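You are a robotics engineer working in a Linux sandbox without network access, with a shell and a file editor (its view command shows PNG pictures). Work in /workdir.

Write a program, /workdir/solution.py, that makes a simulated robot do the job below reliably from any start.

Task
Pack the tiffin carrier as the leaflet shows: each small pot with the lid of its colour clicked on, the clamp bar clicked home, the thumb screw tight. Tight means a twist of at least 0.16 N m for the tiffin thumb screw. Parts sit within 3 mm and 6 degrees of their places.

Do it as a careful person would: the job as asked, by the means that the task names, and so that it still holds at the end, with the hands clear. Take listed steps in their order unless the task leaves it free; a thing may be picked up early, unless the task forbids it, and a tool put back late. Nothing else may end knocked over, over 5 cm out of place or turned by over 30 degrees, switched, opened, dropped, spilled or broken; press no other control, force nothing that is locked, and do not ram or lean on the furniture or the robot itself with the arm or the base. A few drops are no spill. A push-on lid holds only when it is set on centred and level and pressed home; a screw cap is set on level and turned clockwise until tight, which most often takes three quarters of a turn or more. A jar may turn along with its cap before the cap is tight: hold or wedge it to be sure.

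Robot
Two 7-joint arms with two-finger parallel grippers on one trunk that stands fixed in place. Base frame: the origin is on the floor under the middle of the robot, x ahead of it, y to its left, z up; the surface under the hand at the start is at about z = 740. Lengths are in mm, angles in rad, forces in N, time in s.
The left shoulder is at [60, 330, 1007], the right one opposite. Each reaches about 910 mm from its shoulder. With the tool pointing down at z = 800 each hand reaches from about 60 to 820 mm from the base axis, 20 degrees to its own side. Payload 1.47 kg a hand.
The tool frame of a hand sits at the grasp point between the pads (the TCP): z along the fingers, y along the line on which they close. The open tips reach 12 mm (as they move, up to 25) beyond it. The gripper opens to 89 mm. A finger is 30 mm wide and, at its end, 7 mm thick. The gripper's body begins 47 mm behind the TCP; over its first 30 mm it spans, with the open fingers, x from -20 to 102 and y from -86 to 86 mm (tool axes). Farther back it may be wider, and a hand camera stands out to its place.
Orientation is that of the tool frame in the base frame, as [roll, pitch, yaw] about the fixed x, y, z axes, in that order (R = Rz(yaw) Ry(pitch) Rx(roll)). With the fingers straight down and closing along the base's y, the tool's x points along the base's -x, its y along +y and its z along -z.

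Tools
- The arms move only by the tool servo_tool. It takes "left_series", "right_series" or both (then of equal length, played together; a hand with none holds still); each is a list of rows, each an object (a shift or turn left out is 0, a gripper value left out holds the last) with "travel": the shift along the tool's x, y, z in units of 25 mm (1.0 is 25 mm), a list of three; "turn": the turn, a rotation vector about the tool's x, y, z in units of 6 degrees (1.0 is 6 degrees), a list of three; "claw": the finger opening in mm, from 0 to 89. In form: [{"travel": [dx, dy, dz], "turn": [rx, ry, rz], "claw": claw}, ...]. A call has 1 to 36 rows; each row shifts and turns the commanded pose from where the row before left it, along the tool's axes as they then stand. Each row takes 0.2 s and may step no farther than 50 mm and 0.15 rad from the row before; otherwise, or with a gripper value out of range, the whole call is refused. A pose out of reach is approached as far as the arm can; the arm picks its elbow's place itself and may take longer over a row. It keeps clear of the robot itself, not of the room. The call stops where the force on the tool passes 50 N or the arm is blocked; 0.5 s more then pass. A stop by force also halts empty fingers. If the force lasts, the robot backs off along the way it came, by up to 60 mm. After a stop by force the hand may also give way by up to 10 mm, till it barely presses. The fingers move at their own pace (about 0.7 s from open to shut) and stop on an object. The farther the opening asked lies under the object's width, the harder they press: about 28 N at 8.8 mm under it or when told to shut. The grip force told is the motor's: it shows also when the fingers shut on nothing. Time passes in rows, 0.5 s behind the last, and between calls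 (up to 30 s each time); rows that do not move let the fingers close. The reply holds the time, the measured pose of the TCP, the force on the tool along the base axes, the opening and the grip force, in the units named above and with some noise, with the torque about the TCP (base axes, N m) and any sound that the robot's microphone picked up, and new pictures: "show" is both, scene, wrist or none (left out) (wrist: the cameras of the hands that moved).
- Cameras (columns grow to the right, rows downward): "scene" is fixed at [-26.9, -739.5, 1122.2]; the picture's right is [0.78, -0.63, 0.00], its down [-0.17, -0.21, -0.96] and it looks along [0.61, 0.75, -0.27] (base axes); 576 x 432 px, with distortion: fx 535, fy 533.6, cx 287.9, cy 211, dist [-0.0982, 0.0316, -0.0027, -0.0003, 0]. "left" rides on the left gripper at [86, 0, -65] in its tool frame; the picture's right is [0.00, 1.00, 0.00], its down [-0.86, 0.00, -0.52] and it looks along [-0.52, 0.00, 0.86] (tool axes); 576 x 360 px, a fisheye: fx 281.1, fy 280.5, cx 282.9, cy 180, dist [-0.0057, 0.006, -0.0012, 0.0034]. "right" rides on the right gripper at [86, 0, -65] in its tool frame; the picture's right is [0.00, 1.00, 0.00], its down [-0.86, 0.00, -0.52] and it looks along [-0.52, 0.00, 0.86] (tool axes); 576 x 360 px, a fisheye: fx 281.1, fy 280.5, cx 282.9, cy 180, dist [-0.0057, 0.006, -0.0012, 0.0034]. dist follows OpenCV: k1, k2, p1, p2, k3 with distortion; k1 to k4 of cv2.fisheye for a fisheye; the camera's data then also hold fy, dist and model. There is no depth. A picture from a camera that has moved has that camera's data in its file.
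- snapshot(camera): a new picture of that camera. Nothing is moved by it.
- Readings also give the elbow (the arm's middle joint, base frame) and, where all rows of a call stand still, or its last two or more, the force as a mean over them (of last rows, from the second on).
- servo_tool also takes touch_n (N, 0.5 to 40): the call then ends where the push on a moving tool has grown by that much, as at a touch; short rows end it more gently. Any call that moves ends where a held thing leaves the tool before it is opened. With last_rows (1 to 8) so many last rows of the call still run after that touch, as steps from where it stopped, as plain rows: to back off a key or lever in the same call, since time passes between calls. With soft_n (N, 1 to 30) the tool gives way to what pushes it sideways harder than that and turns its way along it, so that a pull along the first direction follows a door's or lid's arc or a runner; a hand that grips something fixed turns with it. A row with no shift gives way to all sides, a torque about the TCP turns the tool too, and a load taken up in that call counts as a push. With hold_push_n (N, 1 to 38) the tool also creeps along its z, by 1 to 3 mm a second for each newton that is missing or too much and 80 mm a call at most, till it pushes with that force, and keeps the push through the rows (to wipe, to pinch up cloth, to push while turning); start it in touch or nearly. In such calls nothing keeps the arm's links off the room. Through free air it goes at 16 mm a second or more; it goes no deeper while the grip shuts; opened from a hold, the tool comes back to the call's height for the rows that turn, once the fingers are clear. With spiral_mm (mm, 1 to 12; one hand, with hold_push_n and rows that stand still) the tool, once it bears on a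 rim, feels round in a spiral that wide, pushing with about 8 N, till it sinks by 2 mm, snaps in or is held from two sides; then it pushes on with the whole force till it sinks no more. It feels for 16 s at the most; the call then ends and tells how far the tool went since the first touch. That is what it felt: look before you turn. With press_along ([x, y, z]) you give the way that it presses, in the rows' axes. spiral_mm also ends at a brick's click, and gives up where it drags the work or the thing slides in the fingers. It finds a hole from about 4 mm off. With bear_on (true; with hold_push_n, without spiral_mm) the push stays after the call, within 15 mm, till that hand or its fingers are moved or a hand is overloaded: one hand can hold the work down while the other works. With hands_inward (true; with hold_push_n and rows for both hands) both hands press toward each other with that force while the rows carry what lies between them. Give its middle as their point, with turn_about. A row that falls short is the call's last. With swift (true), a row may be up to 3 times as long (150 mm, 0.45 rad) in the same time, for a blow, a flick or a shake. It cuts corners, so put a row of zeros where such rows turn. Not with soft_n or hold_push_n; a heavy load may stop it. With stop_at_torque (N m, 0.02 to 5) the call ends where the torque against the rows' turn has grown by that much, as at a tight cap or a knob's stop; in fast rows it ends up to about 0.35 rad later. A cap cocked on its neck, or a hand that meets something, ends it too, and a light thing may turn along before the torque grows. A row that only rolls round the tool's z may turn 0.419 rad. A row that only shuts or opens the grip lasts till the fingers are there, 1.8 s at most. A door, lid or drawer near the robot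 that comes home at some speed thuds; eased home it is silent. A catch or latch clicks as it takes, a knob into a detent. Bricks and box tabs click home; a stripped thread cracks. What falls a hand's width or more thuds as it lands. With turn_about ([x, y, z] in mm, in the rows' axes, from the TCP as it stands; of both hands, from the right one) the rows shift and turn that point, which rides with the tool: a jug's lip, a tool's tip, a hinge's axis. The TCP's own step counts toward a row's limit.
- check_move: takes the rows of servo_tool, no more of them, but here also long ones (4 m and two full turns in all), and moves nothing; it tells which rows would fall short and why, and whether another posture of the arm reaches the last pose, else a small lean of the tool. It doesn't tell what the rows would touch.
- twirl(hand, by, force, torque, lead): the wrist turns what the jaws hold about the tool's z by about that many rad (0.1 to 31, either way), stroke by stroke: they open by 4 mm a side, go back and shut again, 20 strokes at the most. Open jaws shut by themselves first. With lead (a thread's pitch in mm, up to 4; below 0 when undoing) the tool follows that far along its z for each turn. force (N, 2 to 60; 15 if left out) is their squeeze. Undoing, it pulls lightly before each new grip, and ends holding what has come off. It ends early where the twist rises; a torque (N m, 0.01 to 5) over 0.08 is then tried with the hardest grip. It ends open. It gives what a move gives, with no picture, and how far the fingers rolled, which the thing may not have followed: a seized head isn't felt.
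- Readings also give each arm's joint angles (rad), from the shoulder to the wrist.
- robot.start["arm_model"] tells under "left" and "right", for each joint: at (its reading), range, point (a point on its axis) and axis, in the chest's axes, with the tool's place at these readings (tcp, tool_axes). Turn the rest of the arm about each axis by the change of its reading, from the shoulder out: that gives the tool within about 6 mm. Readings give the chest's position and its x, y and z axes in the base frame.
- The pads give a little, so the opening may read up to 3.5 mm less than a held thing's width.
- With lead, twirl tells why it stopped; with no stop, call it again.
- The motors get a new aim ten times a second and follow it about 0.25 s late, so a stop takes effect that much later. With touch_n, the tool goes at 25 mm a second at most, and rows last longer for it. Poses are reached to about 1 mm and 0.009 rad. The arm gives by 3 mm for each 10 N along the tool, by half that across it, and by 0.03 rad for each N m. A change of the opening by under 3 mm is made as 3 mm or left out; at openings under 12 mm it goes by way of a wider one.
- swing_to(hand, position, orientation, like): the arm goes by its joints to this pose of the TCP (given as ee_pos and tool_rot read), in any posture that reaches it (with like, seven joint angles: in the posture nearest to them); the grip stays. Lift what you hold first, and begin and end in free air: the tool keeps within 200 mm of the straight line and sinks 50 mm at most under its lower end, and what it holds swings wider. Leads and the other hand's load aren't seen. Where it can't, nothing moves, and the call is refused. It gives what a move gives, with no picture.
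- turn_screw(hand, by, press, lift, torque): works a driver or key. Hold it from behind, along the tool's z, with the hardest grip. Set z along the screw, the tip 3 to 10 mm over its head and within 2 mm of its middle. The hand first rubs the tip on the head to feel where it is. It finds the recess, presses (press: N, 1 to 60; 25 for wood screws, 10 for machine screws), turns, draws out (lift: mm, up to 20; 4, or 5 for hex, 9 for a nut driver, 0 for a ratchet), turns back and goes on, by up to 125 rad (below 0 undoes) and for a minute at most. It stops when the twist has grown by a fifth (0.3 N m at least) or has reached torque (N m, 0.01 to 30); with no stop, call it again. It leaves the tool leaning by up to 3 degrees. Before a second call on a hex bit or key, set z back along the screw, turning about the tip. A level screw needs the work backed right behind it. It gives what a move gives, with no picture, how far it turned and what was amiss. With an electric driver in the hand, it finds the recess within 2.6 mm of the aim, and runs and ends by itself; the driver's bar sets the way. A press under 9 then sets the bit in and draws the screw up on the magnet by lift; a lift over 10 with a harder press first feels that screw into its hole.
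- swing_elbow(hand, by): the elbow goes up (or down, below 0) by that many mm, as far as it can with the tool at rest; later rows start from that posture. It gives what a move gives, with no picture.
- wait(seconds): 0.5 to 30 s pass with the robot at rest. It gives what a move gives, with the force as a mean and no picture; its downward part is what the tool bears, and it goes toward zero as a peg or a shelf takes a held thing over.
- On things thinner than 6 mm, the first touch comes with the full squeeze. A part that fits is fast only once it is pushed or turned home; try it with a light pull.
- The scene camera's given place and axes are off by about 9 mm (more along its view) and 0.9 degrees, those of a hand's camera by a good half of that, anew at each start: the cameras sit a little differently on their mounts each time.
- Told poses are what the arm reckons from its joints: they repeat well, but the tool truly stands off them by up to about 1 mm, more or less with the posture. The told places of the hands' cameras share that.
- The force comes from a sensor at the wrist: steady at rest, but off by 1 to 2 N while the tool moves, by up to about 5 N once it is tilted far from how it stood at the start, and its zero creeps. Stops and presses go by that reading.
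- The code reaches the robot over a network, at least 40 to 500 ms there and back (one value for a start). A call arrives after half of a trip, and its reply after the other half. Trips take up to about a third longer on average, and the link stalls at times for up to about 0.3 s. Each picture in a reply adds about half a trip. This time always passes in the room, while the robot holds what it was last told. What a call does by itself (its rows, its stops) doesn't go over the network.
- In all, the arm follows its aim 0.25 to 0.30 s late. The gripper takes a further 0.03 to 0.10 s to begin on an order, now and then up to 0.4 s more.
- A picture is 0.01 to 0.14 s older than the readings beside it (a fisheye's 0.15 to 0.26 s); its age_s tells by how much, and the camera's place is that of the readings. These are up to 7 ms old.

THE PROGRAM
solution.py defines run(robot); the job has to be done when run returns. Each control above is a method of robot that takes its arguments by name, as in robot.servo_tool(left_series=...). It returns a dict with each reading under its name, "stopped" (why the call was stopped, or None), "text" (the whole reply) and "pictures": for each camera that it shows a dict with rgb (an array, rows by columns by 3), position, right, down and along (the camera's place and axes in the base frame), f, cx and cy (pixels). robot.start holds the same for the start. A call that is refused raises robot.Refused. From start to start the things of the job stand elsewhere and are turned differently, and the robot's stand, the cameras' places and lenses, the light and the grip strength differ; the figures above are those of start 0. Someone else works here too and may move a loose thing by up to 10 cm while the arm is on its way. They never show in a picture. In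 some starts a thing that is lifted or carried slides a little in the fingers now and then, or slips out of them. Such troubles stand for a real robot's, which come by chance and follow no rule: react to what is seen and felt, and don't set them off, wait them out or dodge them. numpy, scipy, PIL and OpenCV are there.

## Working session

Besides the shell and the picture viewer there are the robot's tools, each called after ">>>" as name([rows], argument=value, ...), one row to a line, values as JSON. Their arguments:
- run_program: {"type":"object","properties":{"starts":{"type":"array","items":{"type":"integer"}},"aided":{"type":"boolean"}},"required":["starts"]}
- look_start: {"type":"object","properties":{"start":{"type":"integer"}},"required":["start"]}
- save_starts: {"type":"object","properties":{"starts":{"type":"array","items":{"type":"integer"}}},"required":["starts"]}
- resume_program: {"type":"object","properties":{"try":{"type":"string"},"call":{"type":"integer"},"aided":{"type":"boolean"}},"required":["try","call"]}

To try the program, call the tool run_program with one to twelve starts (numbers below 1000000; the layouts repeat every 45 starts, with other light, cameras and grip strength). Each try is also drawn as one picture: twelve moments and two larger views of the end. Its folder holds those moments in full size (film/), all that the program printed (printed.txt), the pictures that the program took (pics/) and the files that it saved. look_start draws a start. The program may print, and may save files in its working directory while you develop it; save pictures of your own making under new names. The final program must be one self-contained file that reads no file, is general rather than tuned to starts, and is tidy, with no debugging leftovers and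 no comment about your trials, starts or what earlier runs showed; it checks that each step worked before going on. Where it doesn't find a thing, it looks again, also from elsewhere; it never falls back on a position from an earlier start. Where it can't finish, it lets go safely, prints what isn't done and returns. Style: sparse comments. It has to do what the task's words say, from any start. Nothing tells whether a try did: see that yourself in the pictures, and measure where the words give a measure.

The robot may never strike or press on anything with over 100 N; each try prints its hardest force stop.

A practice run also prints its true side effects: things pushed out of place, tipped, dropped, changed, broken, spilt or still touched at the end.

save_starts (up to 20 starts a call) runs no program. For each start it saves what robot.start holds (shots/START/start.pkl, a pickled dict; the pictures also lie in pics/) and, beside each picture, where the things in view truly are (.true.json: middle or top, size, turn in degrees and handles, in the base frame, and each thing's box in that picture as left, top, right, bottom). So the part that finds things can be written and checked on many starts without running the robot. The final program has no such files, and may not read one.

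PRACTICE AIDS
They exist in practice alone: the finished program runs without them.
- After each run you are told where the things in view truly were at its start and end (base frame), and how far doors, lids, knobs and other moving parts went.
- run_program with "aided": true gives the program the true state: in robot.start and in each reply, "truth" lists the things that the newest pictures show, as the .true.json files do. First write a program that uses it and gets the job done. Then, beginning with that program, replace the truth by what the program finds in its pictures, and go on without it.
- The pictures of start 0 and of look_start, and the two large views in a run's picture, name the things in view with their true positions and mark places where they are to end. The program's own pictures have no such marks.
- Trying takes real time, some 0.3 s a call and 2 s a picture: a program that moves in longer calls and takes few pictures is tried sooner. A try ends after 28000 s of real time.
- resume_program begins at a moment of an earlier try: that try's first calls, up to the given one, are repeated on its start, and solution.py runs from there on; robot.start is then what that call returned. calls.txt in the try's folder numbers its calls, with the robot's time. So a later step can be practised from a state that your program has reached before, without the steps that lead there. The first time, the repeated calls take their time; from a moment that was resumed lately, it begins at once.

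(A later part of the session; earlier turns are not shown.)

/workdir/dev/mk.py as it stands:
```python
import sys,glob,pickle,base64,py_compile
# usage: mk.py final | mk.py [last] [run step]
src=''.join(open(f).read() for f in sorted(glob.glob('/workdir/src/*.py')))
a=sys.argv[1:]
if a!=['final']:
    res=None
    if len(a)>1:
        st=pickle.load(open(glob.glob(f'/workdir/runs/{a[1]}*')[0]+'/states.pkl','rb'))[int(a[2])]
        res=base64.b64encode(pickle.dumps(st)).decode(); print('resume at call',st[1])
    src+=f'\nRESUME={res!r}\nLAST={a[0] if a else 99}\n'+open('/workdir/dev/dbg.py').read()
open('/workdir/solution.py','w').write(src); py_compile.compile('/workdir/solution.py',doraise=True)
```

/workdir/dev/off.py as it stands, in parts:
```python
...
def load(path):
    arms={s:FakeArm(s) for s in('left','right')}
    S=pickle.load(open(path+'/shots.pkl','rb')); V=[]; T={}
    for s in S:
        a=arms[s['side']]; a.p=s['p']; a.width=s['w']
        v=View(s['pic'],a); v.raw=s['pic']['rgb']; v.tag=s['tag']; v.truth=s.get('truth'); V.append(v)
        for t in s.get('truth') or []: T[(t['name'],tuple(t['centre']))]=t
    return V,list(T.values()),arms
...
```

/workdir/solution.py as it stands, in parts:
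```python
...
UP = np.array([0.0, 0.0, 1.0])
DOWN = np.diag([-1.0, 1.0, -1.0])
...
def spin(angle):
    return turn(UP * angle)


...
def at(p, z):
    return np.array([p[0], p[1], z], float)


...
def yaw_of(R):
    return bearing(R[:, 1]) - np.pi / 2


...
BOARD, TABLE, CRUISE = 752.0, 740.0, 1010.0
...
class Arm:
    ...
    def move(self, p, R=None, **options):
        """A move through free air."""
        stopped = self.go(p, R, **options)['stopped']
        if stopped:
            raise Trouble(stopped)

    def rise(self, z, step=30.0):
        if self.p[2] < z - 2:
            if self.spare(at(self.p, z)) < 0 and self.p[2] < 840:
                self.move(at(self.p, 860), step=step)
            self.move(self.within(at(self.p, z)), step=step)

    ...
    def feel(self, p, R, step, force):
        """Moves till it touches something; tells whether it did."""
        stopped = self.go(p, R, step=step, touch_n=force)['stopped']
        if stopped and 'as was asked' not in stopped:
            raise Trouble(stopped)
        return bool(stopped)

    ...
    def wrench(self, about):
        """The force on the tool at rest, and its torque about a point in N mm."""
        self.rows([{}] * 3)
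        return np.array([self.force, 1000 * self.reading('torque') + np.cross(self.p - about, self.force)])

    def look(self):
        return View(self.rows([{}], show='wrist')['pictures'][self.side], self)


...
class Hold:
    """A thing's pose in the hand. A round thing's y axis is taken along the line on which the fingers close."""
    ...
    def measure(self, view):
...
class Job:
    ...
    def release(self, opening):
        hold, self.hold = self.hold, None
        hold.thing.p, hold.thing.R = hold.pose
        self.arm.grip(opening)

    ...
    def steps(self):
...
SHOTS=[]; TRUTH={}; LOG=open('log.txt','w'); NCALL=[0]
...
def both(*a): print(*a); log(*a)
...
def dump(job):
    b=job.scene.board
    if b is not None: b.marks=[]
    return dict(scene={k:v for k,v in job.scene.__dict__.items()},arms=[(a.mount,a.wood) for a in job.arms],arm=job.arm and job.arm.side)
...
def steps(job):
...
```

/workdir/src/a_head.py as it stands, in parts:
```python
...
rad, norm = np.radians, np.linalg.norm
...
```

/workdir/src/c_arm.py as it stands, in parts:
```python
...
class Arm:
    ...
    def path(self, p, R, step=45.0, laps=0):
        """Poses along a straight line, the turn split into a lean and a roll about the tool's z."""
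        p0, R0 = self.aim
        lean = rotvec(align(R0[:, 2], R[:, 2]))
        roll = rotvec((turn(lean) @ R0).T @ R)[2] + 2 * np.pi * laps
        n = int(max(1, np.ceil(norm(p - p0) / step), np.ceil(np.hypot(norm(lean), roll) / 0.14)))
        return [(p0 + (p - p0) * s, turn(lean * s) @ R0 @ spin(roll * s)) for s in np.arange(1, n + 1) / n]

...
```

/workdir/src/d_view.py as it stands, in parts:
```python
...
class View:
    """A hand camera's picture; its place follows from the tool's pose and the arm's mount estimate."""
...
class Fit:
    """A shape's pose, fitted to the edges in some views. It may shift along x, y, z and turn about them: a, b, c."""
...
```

>>> resume_program(try="runs/022_start1", call=86, aided=true)

```text
start 1: the program ran to its end; ended at 218 s after 22 calls; force stops 0; side effects: tf dal is still touched; picture: runs/023_start1/film.png
truly, at the start (base frame, mm): rice tin middle [543.0, 249.0, 774.0], turned 177.0 degrees; dal tin middle [512.0, 433.0, 774.0], turned -154.0 degrees; egg curry tin middle [310.0, 513.0, 774.0], turned -103.0 degrees; divided tin middle [320.0, 265.0, 774.0], turned -90.0 degrees; chutney pot middle [267.0, 128.0, 764.0], turned 131.0 degrees; laddoo middle [288.0, -330.0, 768.0], turned 47.0 degrees; pickle pot middle [329.0, -164.0, 764.0], turned -161.0 degrees; laddoo middle [321.0, 9.0, 768.0], turned 168.0 degrees; tiffin lid middle [463.0, -56.0, 765.0], turned 86.0 degrees; chutney pot lid middle [247.0, 6.0, 758.0], turned 12.0 degrees; pickle pot lid middle [417.0, -276.0, 758.0], turned -28.0 degrees; tiffin clamp bar middle [485.0, -255.0, 770.0], turned -90.0 degrees; tiffin thumb screw middle [273.0, -255.0, 767.0], turned 116.0 degrees; tiffin frame middle [450.0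, 90.0, 856.0], turned -90.0 degrees; tiffin parts board middle [400.0, 90.0, 757.0], turned -90.0 degrees; tiffin leaflet middle [737.0, 22.0, 873.0], turned -89.0 degrees
truly, at the end (base frame, mm): rice tin middle [448.0, 91.0, 780.0], turned -91.0 degrees; dal tin middle [449.0, 92.0, 955.0], turned 89.0 degrees; egg curry tin middle [310.0, 513.0, 774.0], turned -103.0 degrees; divided tin middle [320.0, 265.0, 774.0], turned -90.0 degrees; chutney pot middle [267.0, 128.0, 764.0], turned 131.0 degrees; laddoo middle [288.0, -330.0, 768.0], turned 47.0 degrees; pickle pot middle [329.0, -164.0, 764.0], turned -161.0 degrees; laddoo middle [321.0, 9.0, 768.0], turned 168.0 degrees; tiffin lid middle [463.0, -56.0, 765.0], turned 86.0 degrees; chutney pot lid middle [247.0, 6.0, 758.0], turned 12.0 degrees; pickle pot lid middle [417.0, -276.0, 758.0], turned -28.0 degrees; tiffin clamp bar middle [485.0, -255.0, 770.0], turned -90.0 degrees; tiffin thumb screw middle [275.0, -254.0, 767.0], turned 26.0 degrees; tiffin frame middle [447.0, 90.0, 856.0], turned -91.0 degrees; tiffin parts board middle [400.0, 90.0, 757.0], turned -90.0 degrees; tiffin leaflet middle [737.0, 22.0, 873.0], turned -89.0 degrees
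False [ 505.    90.7 1014.6] [-0.9 -0.1 -3.2] [  20. -251.    0.] 5.7
False [ 504.6   91.2 1011.3] [-0.2  0.  -3.2] [  10. -160.   -0.] 5.7
False [ 504.4   90.3 1008.1] [-0.5  0.1 -2.8] [ -10. -200.   -0.] 5.7
False [ 504.9   90.3 1005.3] [-0.4  0.2 -2.9] [ -40. -190.    0.] 5.7
[([449.0, 92.0, 973.0], 89.0, 1), ([447.0, 90.0, 856.0], -91.0, 0)]
False [ 504.    90.6 1001.9] [-0.5  0.1 -2.7] [ -30. -200.    0.] 5.7
False [504.1  90.6 999.3] [-0.7  0.  -2.9] [ -10. -220.    0.] 5.7
False [504.4  90.2 996.6] [-0.4  0.2 -2.8] [ -30. -180.   -0.] 5.7
False [505.2  90.6 993.1] [-0.8  0.  -3.1] [ -29. -240.   -0.] 5.7
False [505.3  90.7 990.2] [-0.6  0.  -2.7] [   0. -220.  -10.] 5.7
False [504.6  90.6 987.1] [-0.3  0.1 -3.1] [ -50. -160.   10.] 5.7
[([449.0, 92.0, 955.0], 89.0, 1), ([447.0, 90.0, 856.0], -91.0, 0)]
```

```bash
cd /workdir && python3 dev/mk.py 3 020 2 && cat >> solution.py <<'EOF'

def run(robot):
    job=Job(robot); arm=job.left
    print(robot.start['text'][-1500:])
    for k in range(2):
        w=arm.wrench(arm.p); arm.look(); both(arm.p,w[0],w[1].round(),arm.width,[(x['centre'],x['yaw'],x['tilt']) for n in('dal tin','tiffin frame') for x in TRUTH.get(n,[])])
        arm.move(arm.p+UP*22,step=5)
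    pickle.dump(SHOTS,open('shots.pkl','wb'))
EOF
```

```text
resume at call 70
```

>>> resume_program(try="runs/022_start1", call=87, aided=true)

```text
start 1: the program ran to its end; ended at 203 s after 6 calls; force stops 0; side effects: tf dal is still touched; picture: runs/024_start1/film.png
truly, at the start (base frame, mm): rice tin middle [543.0, 249.0, 774.0], turned 177.0 degrees; dal tin middle [512.0, 433.0, 774.0], turned -154.0 degrees; egg curry tin middle [310.0, 513.0, 774.0], turned -103.0 degrees; divided tin middle [320.0, 265.0, 774.0], turned -90.0 degrees; chutney pot middle [267.0, 128.0, 764.0], turned 131.0 degrees; laddoo middle [288.0, -330.0, 768.0], turned 47.0 degrees; pickle pot middle [329.0, -164.0, 764.0], turned -161.0 degrees; laddoo middle [321.0, 9.0, 768.0], turned 168.0 degrees; tiffin lid middle [463.0, -56.0, 765.0], turned 86.0 degrees; chutney pot lid middle [247.0, 6.0, 758.0], turned 12.0 degrees; pickle pot lid middle [417.0, -276.0, 758.0], turned -28.0 degrees; tiffin clamp bar middle [485.0, -255.0, 770.0], turned -90.0 degrees; tiffin thumb screw middle [273.0, -255.0, 767.0], turned 116.0 degrees; tiffin frame middle [450.0, 90.0, 856.0], turned -90.0 degrees; tiffin parts board middle [400.0, 90.0, 757.0], turned -90.0 degrees; tiffin leaflet middle [737.0, 22.0, 873.0], turned -89.0 degrees
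truly, at the end (base frame, mm): rice tin middle [448.0, 91.0, 780.0], turned -91.0 degrees; dal tin middle [448.0, 92.0, 1020.0], turned 89.0 degrees; egg curry tin middle [310.0, 513.0, 774.0], turned -103.0 degrees; divided tin middle [320.0, 265.0, 774.0], turned -90.0 degrees; chutney pot middle [267.0, 128.0, 764.0], turned 131.0 degrees; laddoo middle [288.0, -330.0, 768.0], turned 47.0 degrees; pickle pot middle [329.0, -164.0, 764.0], turned -161.0 degrees; laddoo middle [321.0, 9.0, 768.0], turned 168.0 degrees; tiffin lid middle [463.0, -56.0, 765.0], turned 86.0 degrees; chutney pot lid middle [247.0, 6.0, 758.0], turned 12.0 degrees; pickle pot lid middle [417.0, -276.0, 758.0], turned -28.0 degrees; tiffin clamp bar middle [485.0, -255.0, 770.0], turned -90.0 degrees; tiffin thumb screw middle [275.0, -254.0, 767.0], turned 26.0 degrees; tiffin frame middle [447.0, 90.0, 856.0], turned -91.0 degrees; tiffin parts board middle [400.0, 90.0, 757.0], turned -90.0 degrees; tiffin leaflet middle [737.0, 22.0, 873.0], turned -89.0 degrees
clock: 195.7
left_ee_pos: [504.1, 90.7, 1005.7]
left_tool_rot: [3.136, 0.002, -1.59]
left_ft_force: [-0.4, 0.2, -3.2]
left_torque: [-0.03, -0.18, 0.0]
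left_width: 5.7
left_grasp_force: 27.5
left_joint angles: [0.356, 0.099, 0.145, 1.81, -0.014, 1.237, -1.084]
left_elbow: [133.1, 295.0, 1292.8]
right_ee_pos: [339.3, -399.9, 1059.7]
right_tool_rot: [-3.142, -0.002, -0.004]
right_ft_force: [0.2, 0.0, 0.0]
right_torque: [0.01, 0.02, 0.01]
right_width: 88.8
right_grasp_force: 0.0
right_joint angles: [0.555, -0.808, -0.529, 2.33, -0.374, 1.546, 0.185]
right_elbow: [-79.9, -448.1, 1241.9]
left joints allow a turn about the tool's z of: [1.92, -4.014]
chest position: [0.1, -0.1, 1007.0]
chest axes: [[1.0, 0.0, -0.0001], [0.0, 1.0, 0.0], [0.0001, 0.0, 1.0]]
stopped in row 7 (left hand): the force on the tool changed by as much as was asked; the commanded pose now lies on the row's line, as far along as the tool got
[ 504.4   90.7 1006.2] [-0.6 -0.2 -2.9] [  30. -220.   -0.] 5.7 [([448.0, 93.0, 975.0], 89.0, 4), ([447.0, 90.0, 856.0], -91.0, 0)]
[ 504.2   90.7 1029. ] [-0.1  0.3 -3.4] [ -50. -151.   -0.] 5.7 [([448.0, 93.0, 997.0], 89.0, 4), ([447.0, 90.0, 856.0], -91.0, 0)]
```

```bash
cd /workdir && python3 dev/mk.py 3 020 2 && cat >> solution.py <<'EOF'

def run(robot):
    job=Job(robot); arm=job.left; job.steps(); scene=job.scene; tin=scene.tins[1]; frame=scene.frame; low=scene.top
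    tin.p,tin.R=arm.p+arm.R@[0,56.2,53.5],spin(yaw_of(arm.R))
    hold=job.hold=Hold(arm,tin); R=spin(yaw_of(frame.R@DOWN)+np.pi)
    tr=lambda:[(x['centre'],x['tilt']) for n in('dal tin','rice tin') for x in TRUTH.get(n,[])]
    hand,axes=hold.hand(at(frame.p,798.3),R)
    arm.move(hand+UP*167,axes)
    if arm.feel(hand+UP*145,axes,1,2.5) or arm.feel(hand+UP*12,axes,3,5): return both('hit')
    for off in ([0,0],[1,0],[-1,0],[0,1],[0,-1],[1.8,0],[-1.8,0],[0,-1.8],[0,1.8],[2.6,0],[-2.6,0],[0,-2.6],[0,0]):
        p=low.p+[*off,40]; h,axes=hold.hand(p,R)
        arm.move(h+UP*12,axes);arm.move(h+UP*8,axes,step=1)
        w0=arm.wrench(p); out=''
        for z in (2.5,0.8):
            arm.move(h+UP*z,axes,step=1); w=arm.wrench(p)-w0
            out+=f' | {arm.p-h} F {w[0]} T {w[1].round()[:2]}'
            if w[0][2]>1.2: break
        arm.move(h+UP*12,axes,step=2); hold.measure(arm.look())
        both(off,out,tr(),np.degrees(hold.R[:2,2]))
    h,axes=hold.hand(low.p+UP*40,R)
    arm.feel(h-UP*5,axes,0.7,5); both(arm.p-h,arm.wrench(p)-w0)
    job.release(16); arm.rise(CRUISE); arm.look()
    pickle.dump(SHOTS,open('shots.pkl','wb'))
EOF
```

```text
resume at call 70
```

>>> resume_program(try="runs/022_start1", call=86, aided=true)

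```text
start 1: the program ran to its end; ended at 366 s after 120 calls; force stops 0; side effects: none; picture: runs/025_start1/film.png
truly, at the start (base frame, mm): rice tin middle [543.0, 249.0, 774.0], turned 177.0 degrees; dal tin middle [512.0, 433.0, 774.0], turned -154.0 degrees; egg curry tin middle [310.0, 513.0, 774.0], turned -103.0 degrees; divided tin middle [320.0, 265.0, 774.0], turned -90.0 degrees; chutney pot middle [267.0, 128.0, 764.0], turned 131.0 degrees; laddoo middle [288.0, -330.0, 768.0], turned 47.0 degrees; pickle pot middle [329.0, -164.0, 764.0], turned -161.0 degrees; laddoo middle [321.0, 9.0, 768.0], turned 168.0 degrees; tiffin lid middle [463.0, -56.0, 765.0], turned 86.0 degrees; chutney pot lid middle [247.0, 6.0, 758.0], turned 12.0 degrees; pickle pot lid middle [417.0, -276.0, 758.0], turned -28.0 degrees; tiffin clamp bar middle [485.0, -255.0, 770.0], turned -90.0 degrees; tiffin thumb screw middle [273.0, -255.0, 767.0], turned 116.0 degrees; tiffin frame middle [450.0, 90.0, 856.0], turned -90.0 degrees; tiffin parts board middle [400.0, 90.0, 757.0], turned -90.0 degrees; tiffin leaflet middle [737.0, 22.0, 873.0], turned -89.0 degrees
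truly, at the end (base frame, mm): rice tin middle [448.0, 91.0, 780.0], turned -91.0 degrees; dal tin middle [449.0, 92.0, 820.0], turned 89.0 degrees; egg curry tin middle [310.0, 513.0, 774.0], turned -103.0 degrees; divided tin middle [320.0, 265.0, 774.0], turned -90.0 degrees; chutney pot middle [267.0, 128.0, 764.0], turned 131.0 degrees; laddoo middle [288.0, -330.0, 768.0], turned 47.0 degrees; pickle pot middle [329.0, -164.0, 764.0], turned -161.0 degrees; laddoo middle [321.0, 9.0, 768.0], turned 168.0 degrees; tiffin lid middle [463.0, -56.0, 765.0], turned 86.0 degrees; chutney pot lid middle [247.0, 6.0, 758.0], turned 12.0 degrees; pickle pot lid middle [417.0, -276.0, 758.0], turned -28.0 degrees; tiffin clamp bar middle [485.0, -255.0, 770.0], turned -90.0 degrees; tiffin thumb screw middle [275.0, -254.0, 767.0], turned 26.0 degrees; tiffin frame middle [447.0, 91.0, 856.0], turned -91.0 degrees; tiffin parts board middle [400.0, 90.0, 757.0], turned -90.0 degrees; tiffin leaflet middle [737.0, 22.0, 873.0], turned -89.0 degrees
[0, 0]  | [ 0.1 -0.   2.8] F [-0.1  0.1 -0.1] T [ 4. 37.] | [-0.2 -0.4  0.5] F [0.  0.3 0. ] T [-35. 108.] [([448.0, 91.0, 832.0], 0), ([448.0, 91.0, 780.0], 0)] [-0.1  0. ]
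[1, 0]  | [-0.5  0.1  2.3] F [ 0.  -0.2 -0.3] T [23. 11.] | [-0.5  0.1  0.9] F [-0.6  0.1  1. ] T [-25. -43.] [([449.0, 91.0, 832.0], 1), ([449.0, 91.0, 780.0], 0)] [-0.1  0. ]
[-1, 0]  | [ 0.  -0.   2.9] F [-0.2 -0.1  0.1] T [ 17. -34.] | [ 0.4 -0.3  1.2] F [ 0.6 -0.5  0. ] T [  1. -12.] [([447.0, 92.0, 832.0], 1), ([448.0, 92.0, 780.0], 0)] [-0.1  0. ]
[0, 1]  | [-0.1 -0.3  2.7] F [-0.1 -0.3 -0.1] T [-15.  -7.] | [ 0.  -0.5  1.1] F [0.2 0.  0.5] T [-2. 18.] [([448.0, 92.0, 832.0], 1), ([448.0, 92.0, 780.0], 0)] [-0.1  0. ]
[0, -1]  | [ 0.1 -0.1  2.9] F [0.2 0.4 0.2] T [-62.  16.] | [-0.1  0.1  1.1] F [-0.6  0.8  0.3] T [-44. -33.] [([448.0, 91.0, 831.0], 1), ([448.0, 92.0, 780.0], 0)] [-0.1  0. ]
[1.8, 0]  | [-0.5 -0.   2.2] F [0.5 0.2 0. ] T [-58.  98.] | [-0.5 -0.   1.4] F [0.1 0.1 1.4] T [-44.  59.] [([450.0, 91.0, 832.0], 0), ([449.0, 92.0, 780.0], 0)] [-0.1  0. ]
[-1.8, 0]  | [0.5 0.3 2.3] F [0.6 0.5 0.6] T [-56. -24.] | [-0.1 -0.1  0.4] F [-0.1  0.1  0.1] T [-31.  15.] [([447.0, 92.0, 832.0], 0), ([447.0, 91.0, 780.0], 0)] [-0.1  0. ]
[0, -1.8]  | [-0.7  0.1  2.4] F [-0.5  0.6  0. ] T [-63. -47.] | [ 0.1 -0.2  0.6] F [-0.3  0.8  0.4] T [-162.  -44.] [([448.0, 89.0, 832.0], 1), ([448.0, 90.0, 780.0], 0)] [-0.1  0. ]
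[0, 1.8]  | [0.  0.1 3.5] F [0.8 0.  1.6] T [-16.  41.] [([448.0, 94.0, 832.0], 1), ([448.0, 91.0, 780.0], 0)] [-0.1  0. ]
[2.6, 0]  | [0.2 0.  2.3] F [-0.2 -0.3  0. ] T [ 90. -45.] | [ 0.  -0.2  0.8] F [-0.4 -1.3  0.9] T [124. -25.] [([451.0, 91.0, 832.0], 1), ([451.0, 91.0, 780.0], 0)] [-0.1  0. ]
[-2.6, 0]  | [0.5 0.  2.4] F [0.1 0.1 1.6] T [-96.   7.] [([446.0, 92.0, 832.0], 1), ([447.0, 92.0, 780.0], 0)] [-0.1  0. ]
[0, -2.6]  | [-0.1  0.6  2.5] F [-0.5  1.6  2.1] T [-113.  -38.] [([448.0, 89.0, 832.0], 1), ([448.0, 91.0, 780.0], 0)] [-0.1  0. ]
[0, 0]  | [ 0.2 -0.1  2.6] F [0.2 0.2 0.2] T [-31.  48.] | [ 0.4 -0.1  0.6] F [-0.2 -0.2  0. ] T [-18. -10.] [([448.0, 91.0, 832.0], 0), ([448.0, 91.0, 780.0], 0)] [-0.1  0. ]
[ 0.2  0.4 -0.2] [[  0.3   0.2   0. ]
 [-60.2  68.7  31.9]]
```

```bash
cd /workdir && cat dev/off.py; cat > dev/t1.py <<'EOF'
import sys; sys.path.insert(0,'dev')
from off import *
import types
def views(run):
    S=pickle.load(open(glob.glob(f'runs/{run}*')[0]+'/shots.pkl','rb')); out=[]
    for s in S:
        arm=types.SimpleNamespace(p=s['p'],width=s['w'],mount=s['mount'],wood=s['wood'],side=s['side'])
        v=View(s['pic'],arm); v.truth={t['name']:t for t in s['truth'] or []}; v.tag=s['tag']; out.append(v)
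    return out
if __name__=='__main__':
  for run,tag,name,z in (('020','c70','rice tin',758.3),('020','c96','dal tin',798.3),('020','c121','egg curry tin',838.3),('025',-1,'dal tin',798.3)):
    V=views(run); v=V[-1] if tag==-1 else [v for v in V if v.tag==tag][0]
    t=v.truth[name]
    f=Fit([v],tin_shape,[447,90,z],spin(rad(-91)),'xyzabc',(6,3,2,2))
    print(name,t['centre'],t['tilt'],'fit',(f.p+f.R[:,2]*22).round(1),np.degrees(f.R[:2,2]).round(1),round(f.score,2),f.count)
EOF
python3 dev/t1.py
```

```text
import pickle,sys,types,glob,time
for f in sorted(glob.glob('src/*.py')):
    if f<'src/m': exec(open(f).read())
sys.path.insert(0,'dev'); from show import sheet
np.set_printoptions(precision=2,suppress=True,linewidth=200)
RUNS={int(p.split('start')[1]):p for p in glob.glob('runs/018_*')+glob.glob('runs/019_*')}
class FakeArm:
    def __init__(s,side): s.mount=np.zeros(7); s.wood=WOOD; s.side=side
def load(path):
    arms={s:FakeArm(s) for s in('left','right')}
    S=pickle.load(open(path+'/shots.pkl','rb')); V=[]; T={}
    for s in S:
        a=arms[s['side']]; a.p=s['p']; a.width=s['w']
        v=View(s['pic'],a); v.raw=s['pic']['rgb']; v.tag=s['tag']; v.truth=s.get('truth'); V.append(v)
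        for t in s.get('truth') or []: T[(t['name'],tuple(t['centre']))]=t
    return V,list(T.values()),arms
def overlay(v,shape,R,p,k=3,marks=None,box=None):
    cs=shape(R.T@(v.eye-p)); uv=np.vstack([v.project(p+c[0]@R.T) for c in cs])
    im=cv2.resize(v.raw,None,fx=k,fy=k,interpolation=cv2.INTER_CUBIC)
    for u in uv: cv2.circle(im,tuple(((u+.5)*k-.5).round().astype(int).tolist()),1,(0,255,255),-1)
    if box:
        c=((uv.min(0)+uv.max(0))/2*k).astype(int); im=np.pad(im,((box,box),(box,box),(0,0))); c=np.clip(c,0,[576*k,360*k])+box
        im=im[c[1]-box//2:c[1]+box//2,c[0]-box//2:c[0]+box//2]
    return im[::-1,::-1].copy()
rice tin [448.0, 91.0, 780.0] 0 fit [448.4  90.3 778.3] [-0.8 -0. ] 0.78 190
dal tin [445.0, 91.0, 823.0] 3 fit [445.9  90.5 822. ] [2.6 0.7] 0.81 188
egg curry tin [447.0, 91.0, 862.0] 4 fit [447.1  90.1 861.5] [2.2 0.8] 0.81 186
dal tin [449.0, 92.0, 820.0] 0 fit [448.6  91.4 819.6] [1.  0.3] 0.86 188
```

```bash
cd /workdir && python3 - <<'EOF'
import json,glob,numpy as np
for s in range(20):
    T={}
    for f in glob.glob(f'shots/{s}/pics/*.true.json')+glob.glob(f'shots/{s}/*.true.json'):
        d=json.load(open(f)); d=d if isinstance(d,list) else d.get('things',d)
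        for t in d: T[(t['name'],tuple(t.get('centre') or t.get('middle') or t.get('top')))]=t
    F=[k[1] for k in T if k[0]=='tiffin frame'][0]
    sc=[(k[1],T[k].get('tilt')) for k in T if 'screw' in k[0]]
    far=max((min(np.hypot(k[1][0]-60,k[1][1]-330),np.hypot(k[1][0]-60,k[1][1]+330)),k[0]) for k in T if 'leaf' not in k[0] and 'board' not in k[0] and 'frame' not in k[0])
    print(s,F[:2],'L %.0f R %.0f'%(np.hypot(F[0]-60,F[1]-330),np.hypot(F[0]-60,F[1]+330)),sc,'%.0f %s'%far)
EOF
```

```text
0 (550.0, 40.0) L 569 R 614 [((479.0, -270.0, 767.0), 90)] 611 tiffin lid
1 (450.0, 90.0) L 458 R 573 [((273.0, -255.0, 767.0), 90)] 490 rice tin
2 (450.0, 140.0) L 434 R 611 [((249.0, 63.0, 767.0), 90)] 515 tiffin lid
3 (450.0, 90.0) L 458 R 573 [((320.0, -403.0, 754.0), 90)] 503 rice tin
4 (550.0, 90.0) L 546 R 645 [((411.0, -61.0, 767.0), 90)] 646 tiffin lid
5 (500.0, 90.0) L 501 R 608 [((304.0, -297.0, 767.0), 90)] 605 tiffin lid
6 (500.0, -10.0) L 556 R 544 [((304.0, -417.0, 767.0), 90)] 586 rice tin
7 (600.0, 40.0) L 613 R 655 [((458.0, -276.0, 767.0), 90)] 660 tiffin lid
8 (450.0, 140.0) L 434 R 611 [((440.0, -254.0, 767.0), 90)] 586 tiffin lid
9 (450.0, 40.0) L 486 R 538 [((365.0, -315.0, 767.0), 90)] 509 rice tin
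10 (500.0, 40.0) L 527 R 575 [((321.0, -285.0, 767.0), 90)] 533 dal tin
11 (450.0, 90.0) L 458 R 573 [((419.0, -182.0, 767.0), 90)] 541 tiffin lid
12 (450.0, 40.0) L 486 R 538 [((313.0, -10.0, 767.0), 90)] 511 tiffin lid
13 (450.0, 40.0) L 486 R 538 [((254.0, -363.0, 767.0), 90)] 502 dal tin
14 (450.0, -10.0) L 517 R 504 [((215.0, -187.0, 751.0), 66)] 456 rice tin
15 (500.0, -10.0) L 556 R 544 [((364.0, -468.0, 759.0), 180)] 508 dal tin
16 (450.0, 140.0) L 434 R 611 [((368.0, -227.0, 767.0), 90)] 549 tiffin lid
17 (450.0, 90.0) L 458 R 573 [((416.0, -293.0, 767.0), 90)] 557 tiffin lid
18 (500.0, 40.0) L 527 R 575 [((485.0, -284.0, 767.0), 90)] 544 dal tin
19 (450.0, 90.0) L 458 R 573 [((366.0, -62.0, 767.0), 90)] 512 tiffin lid
```

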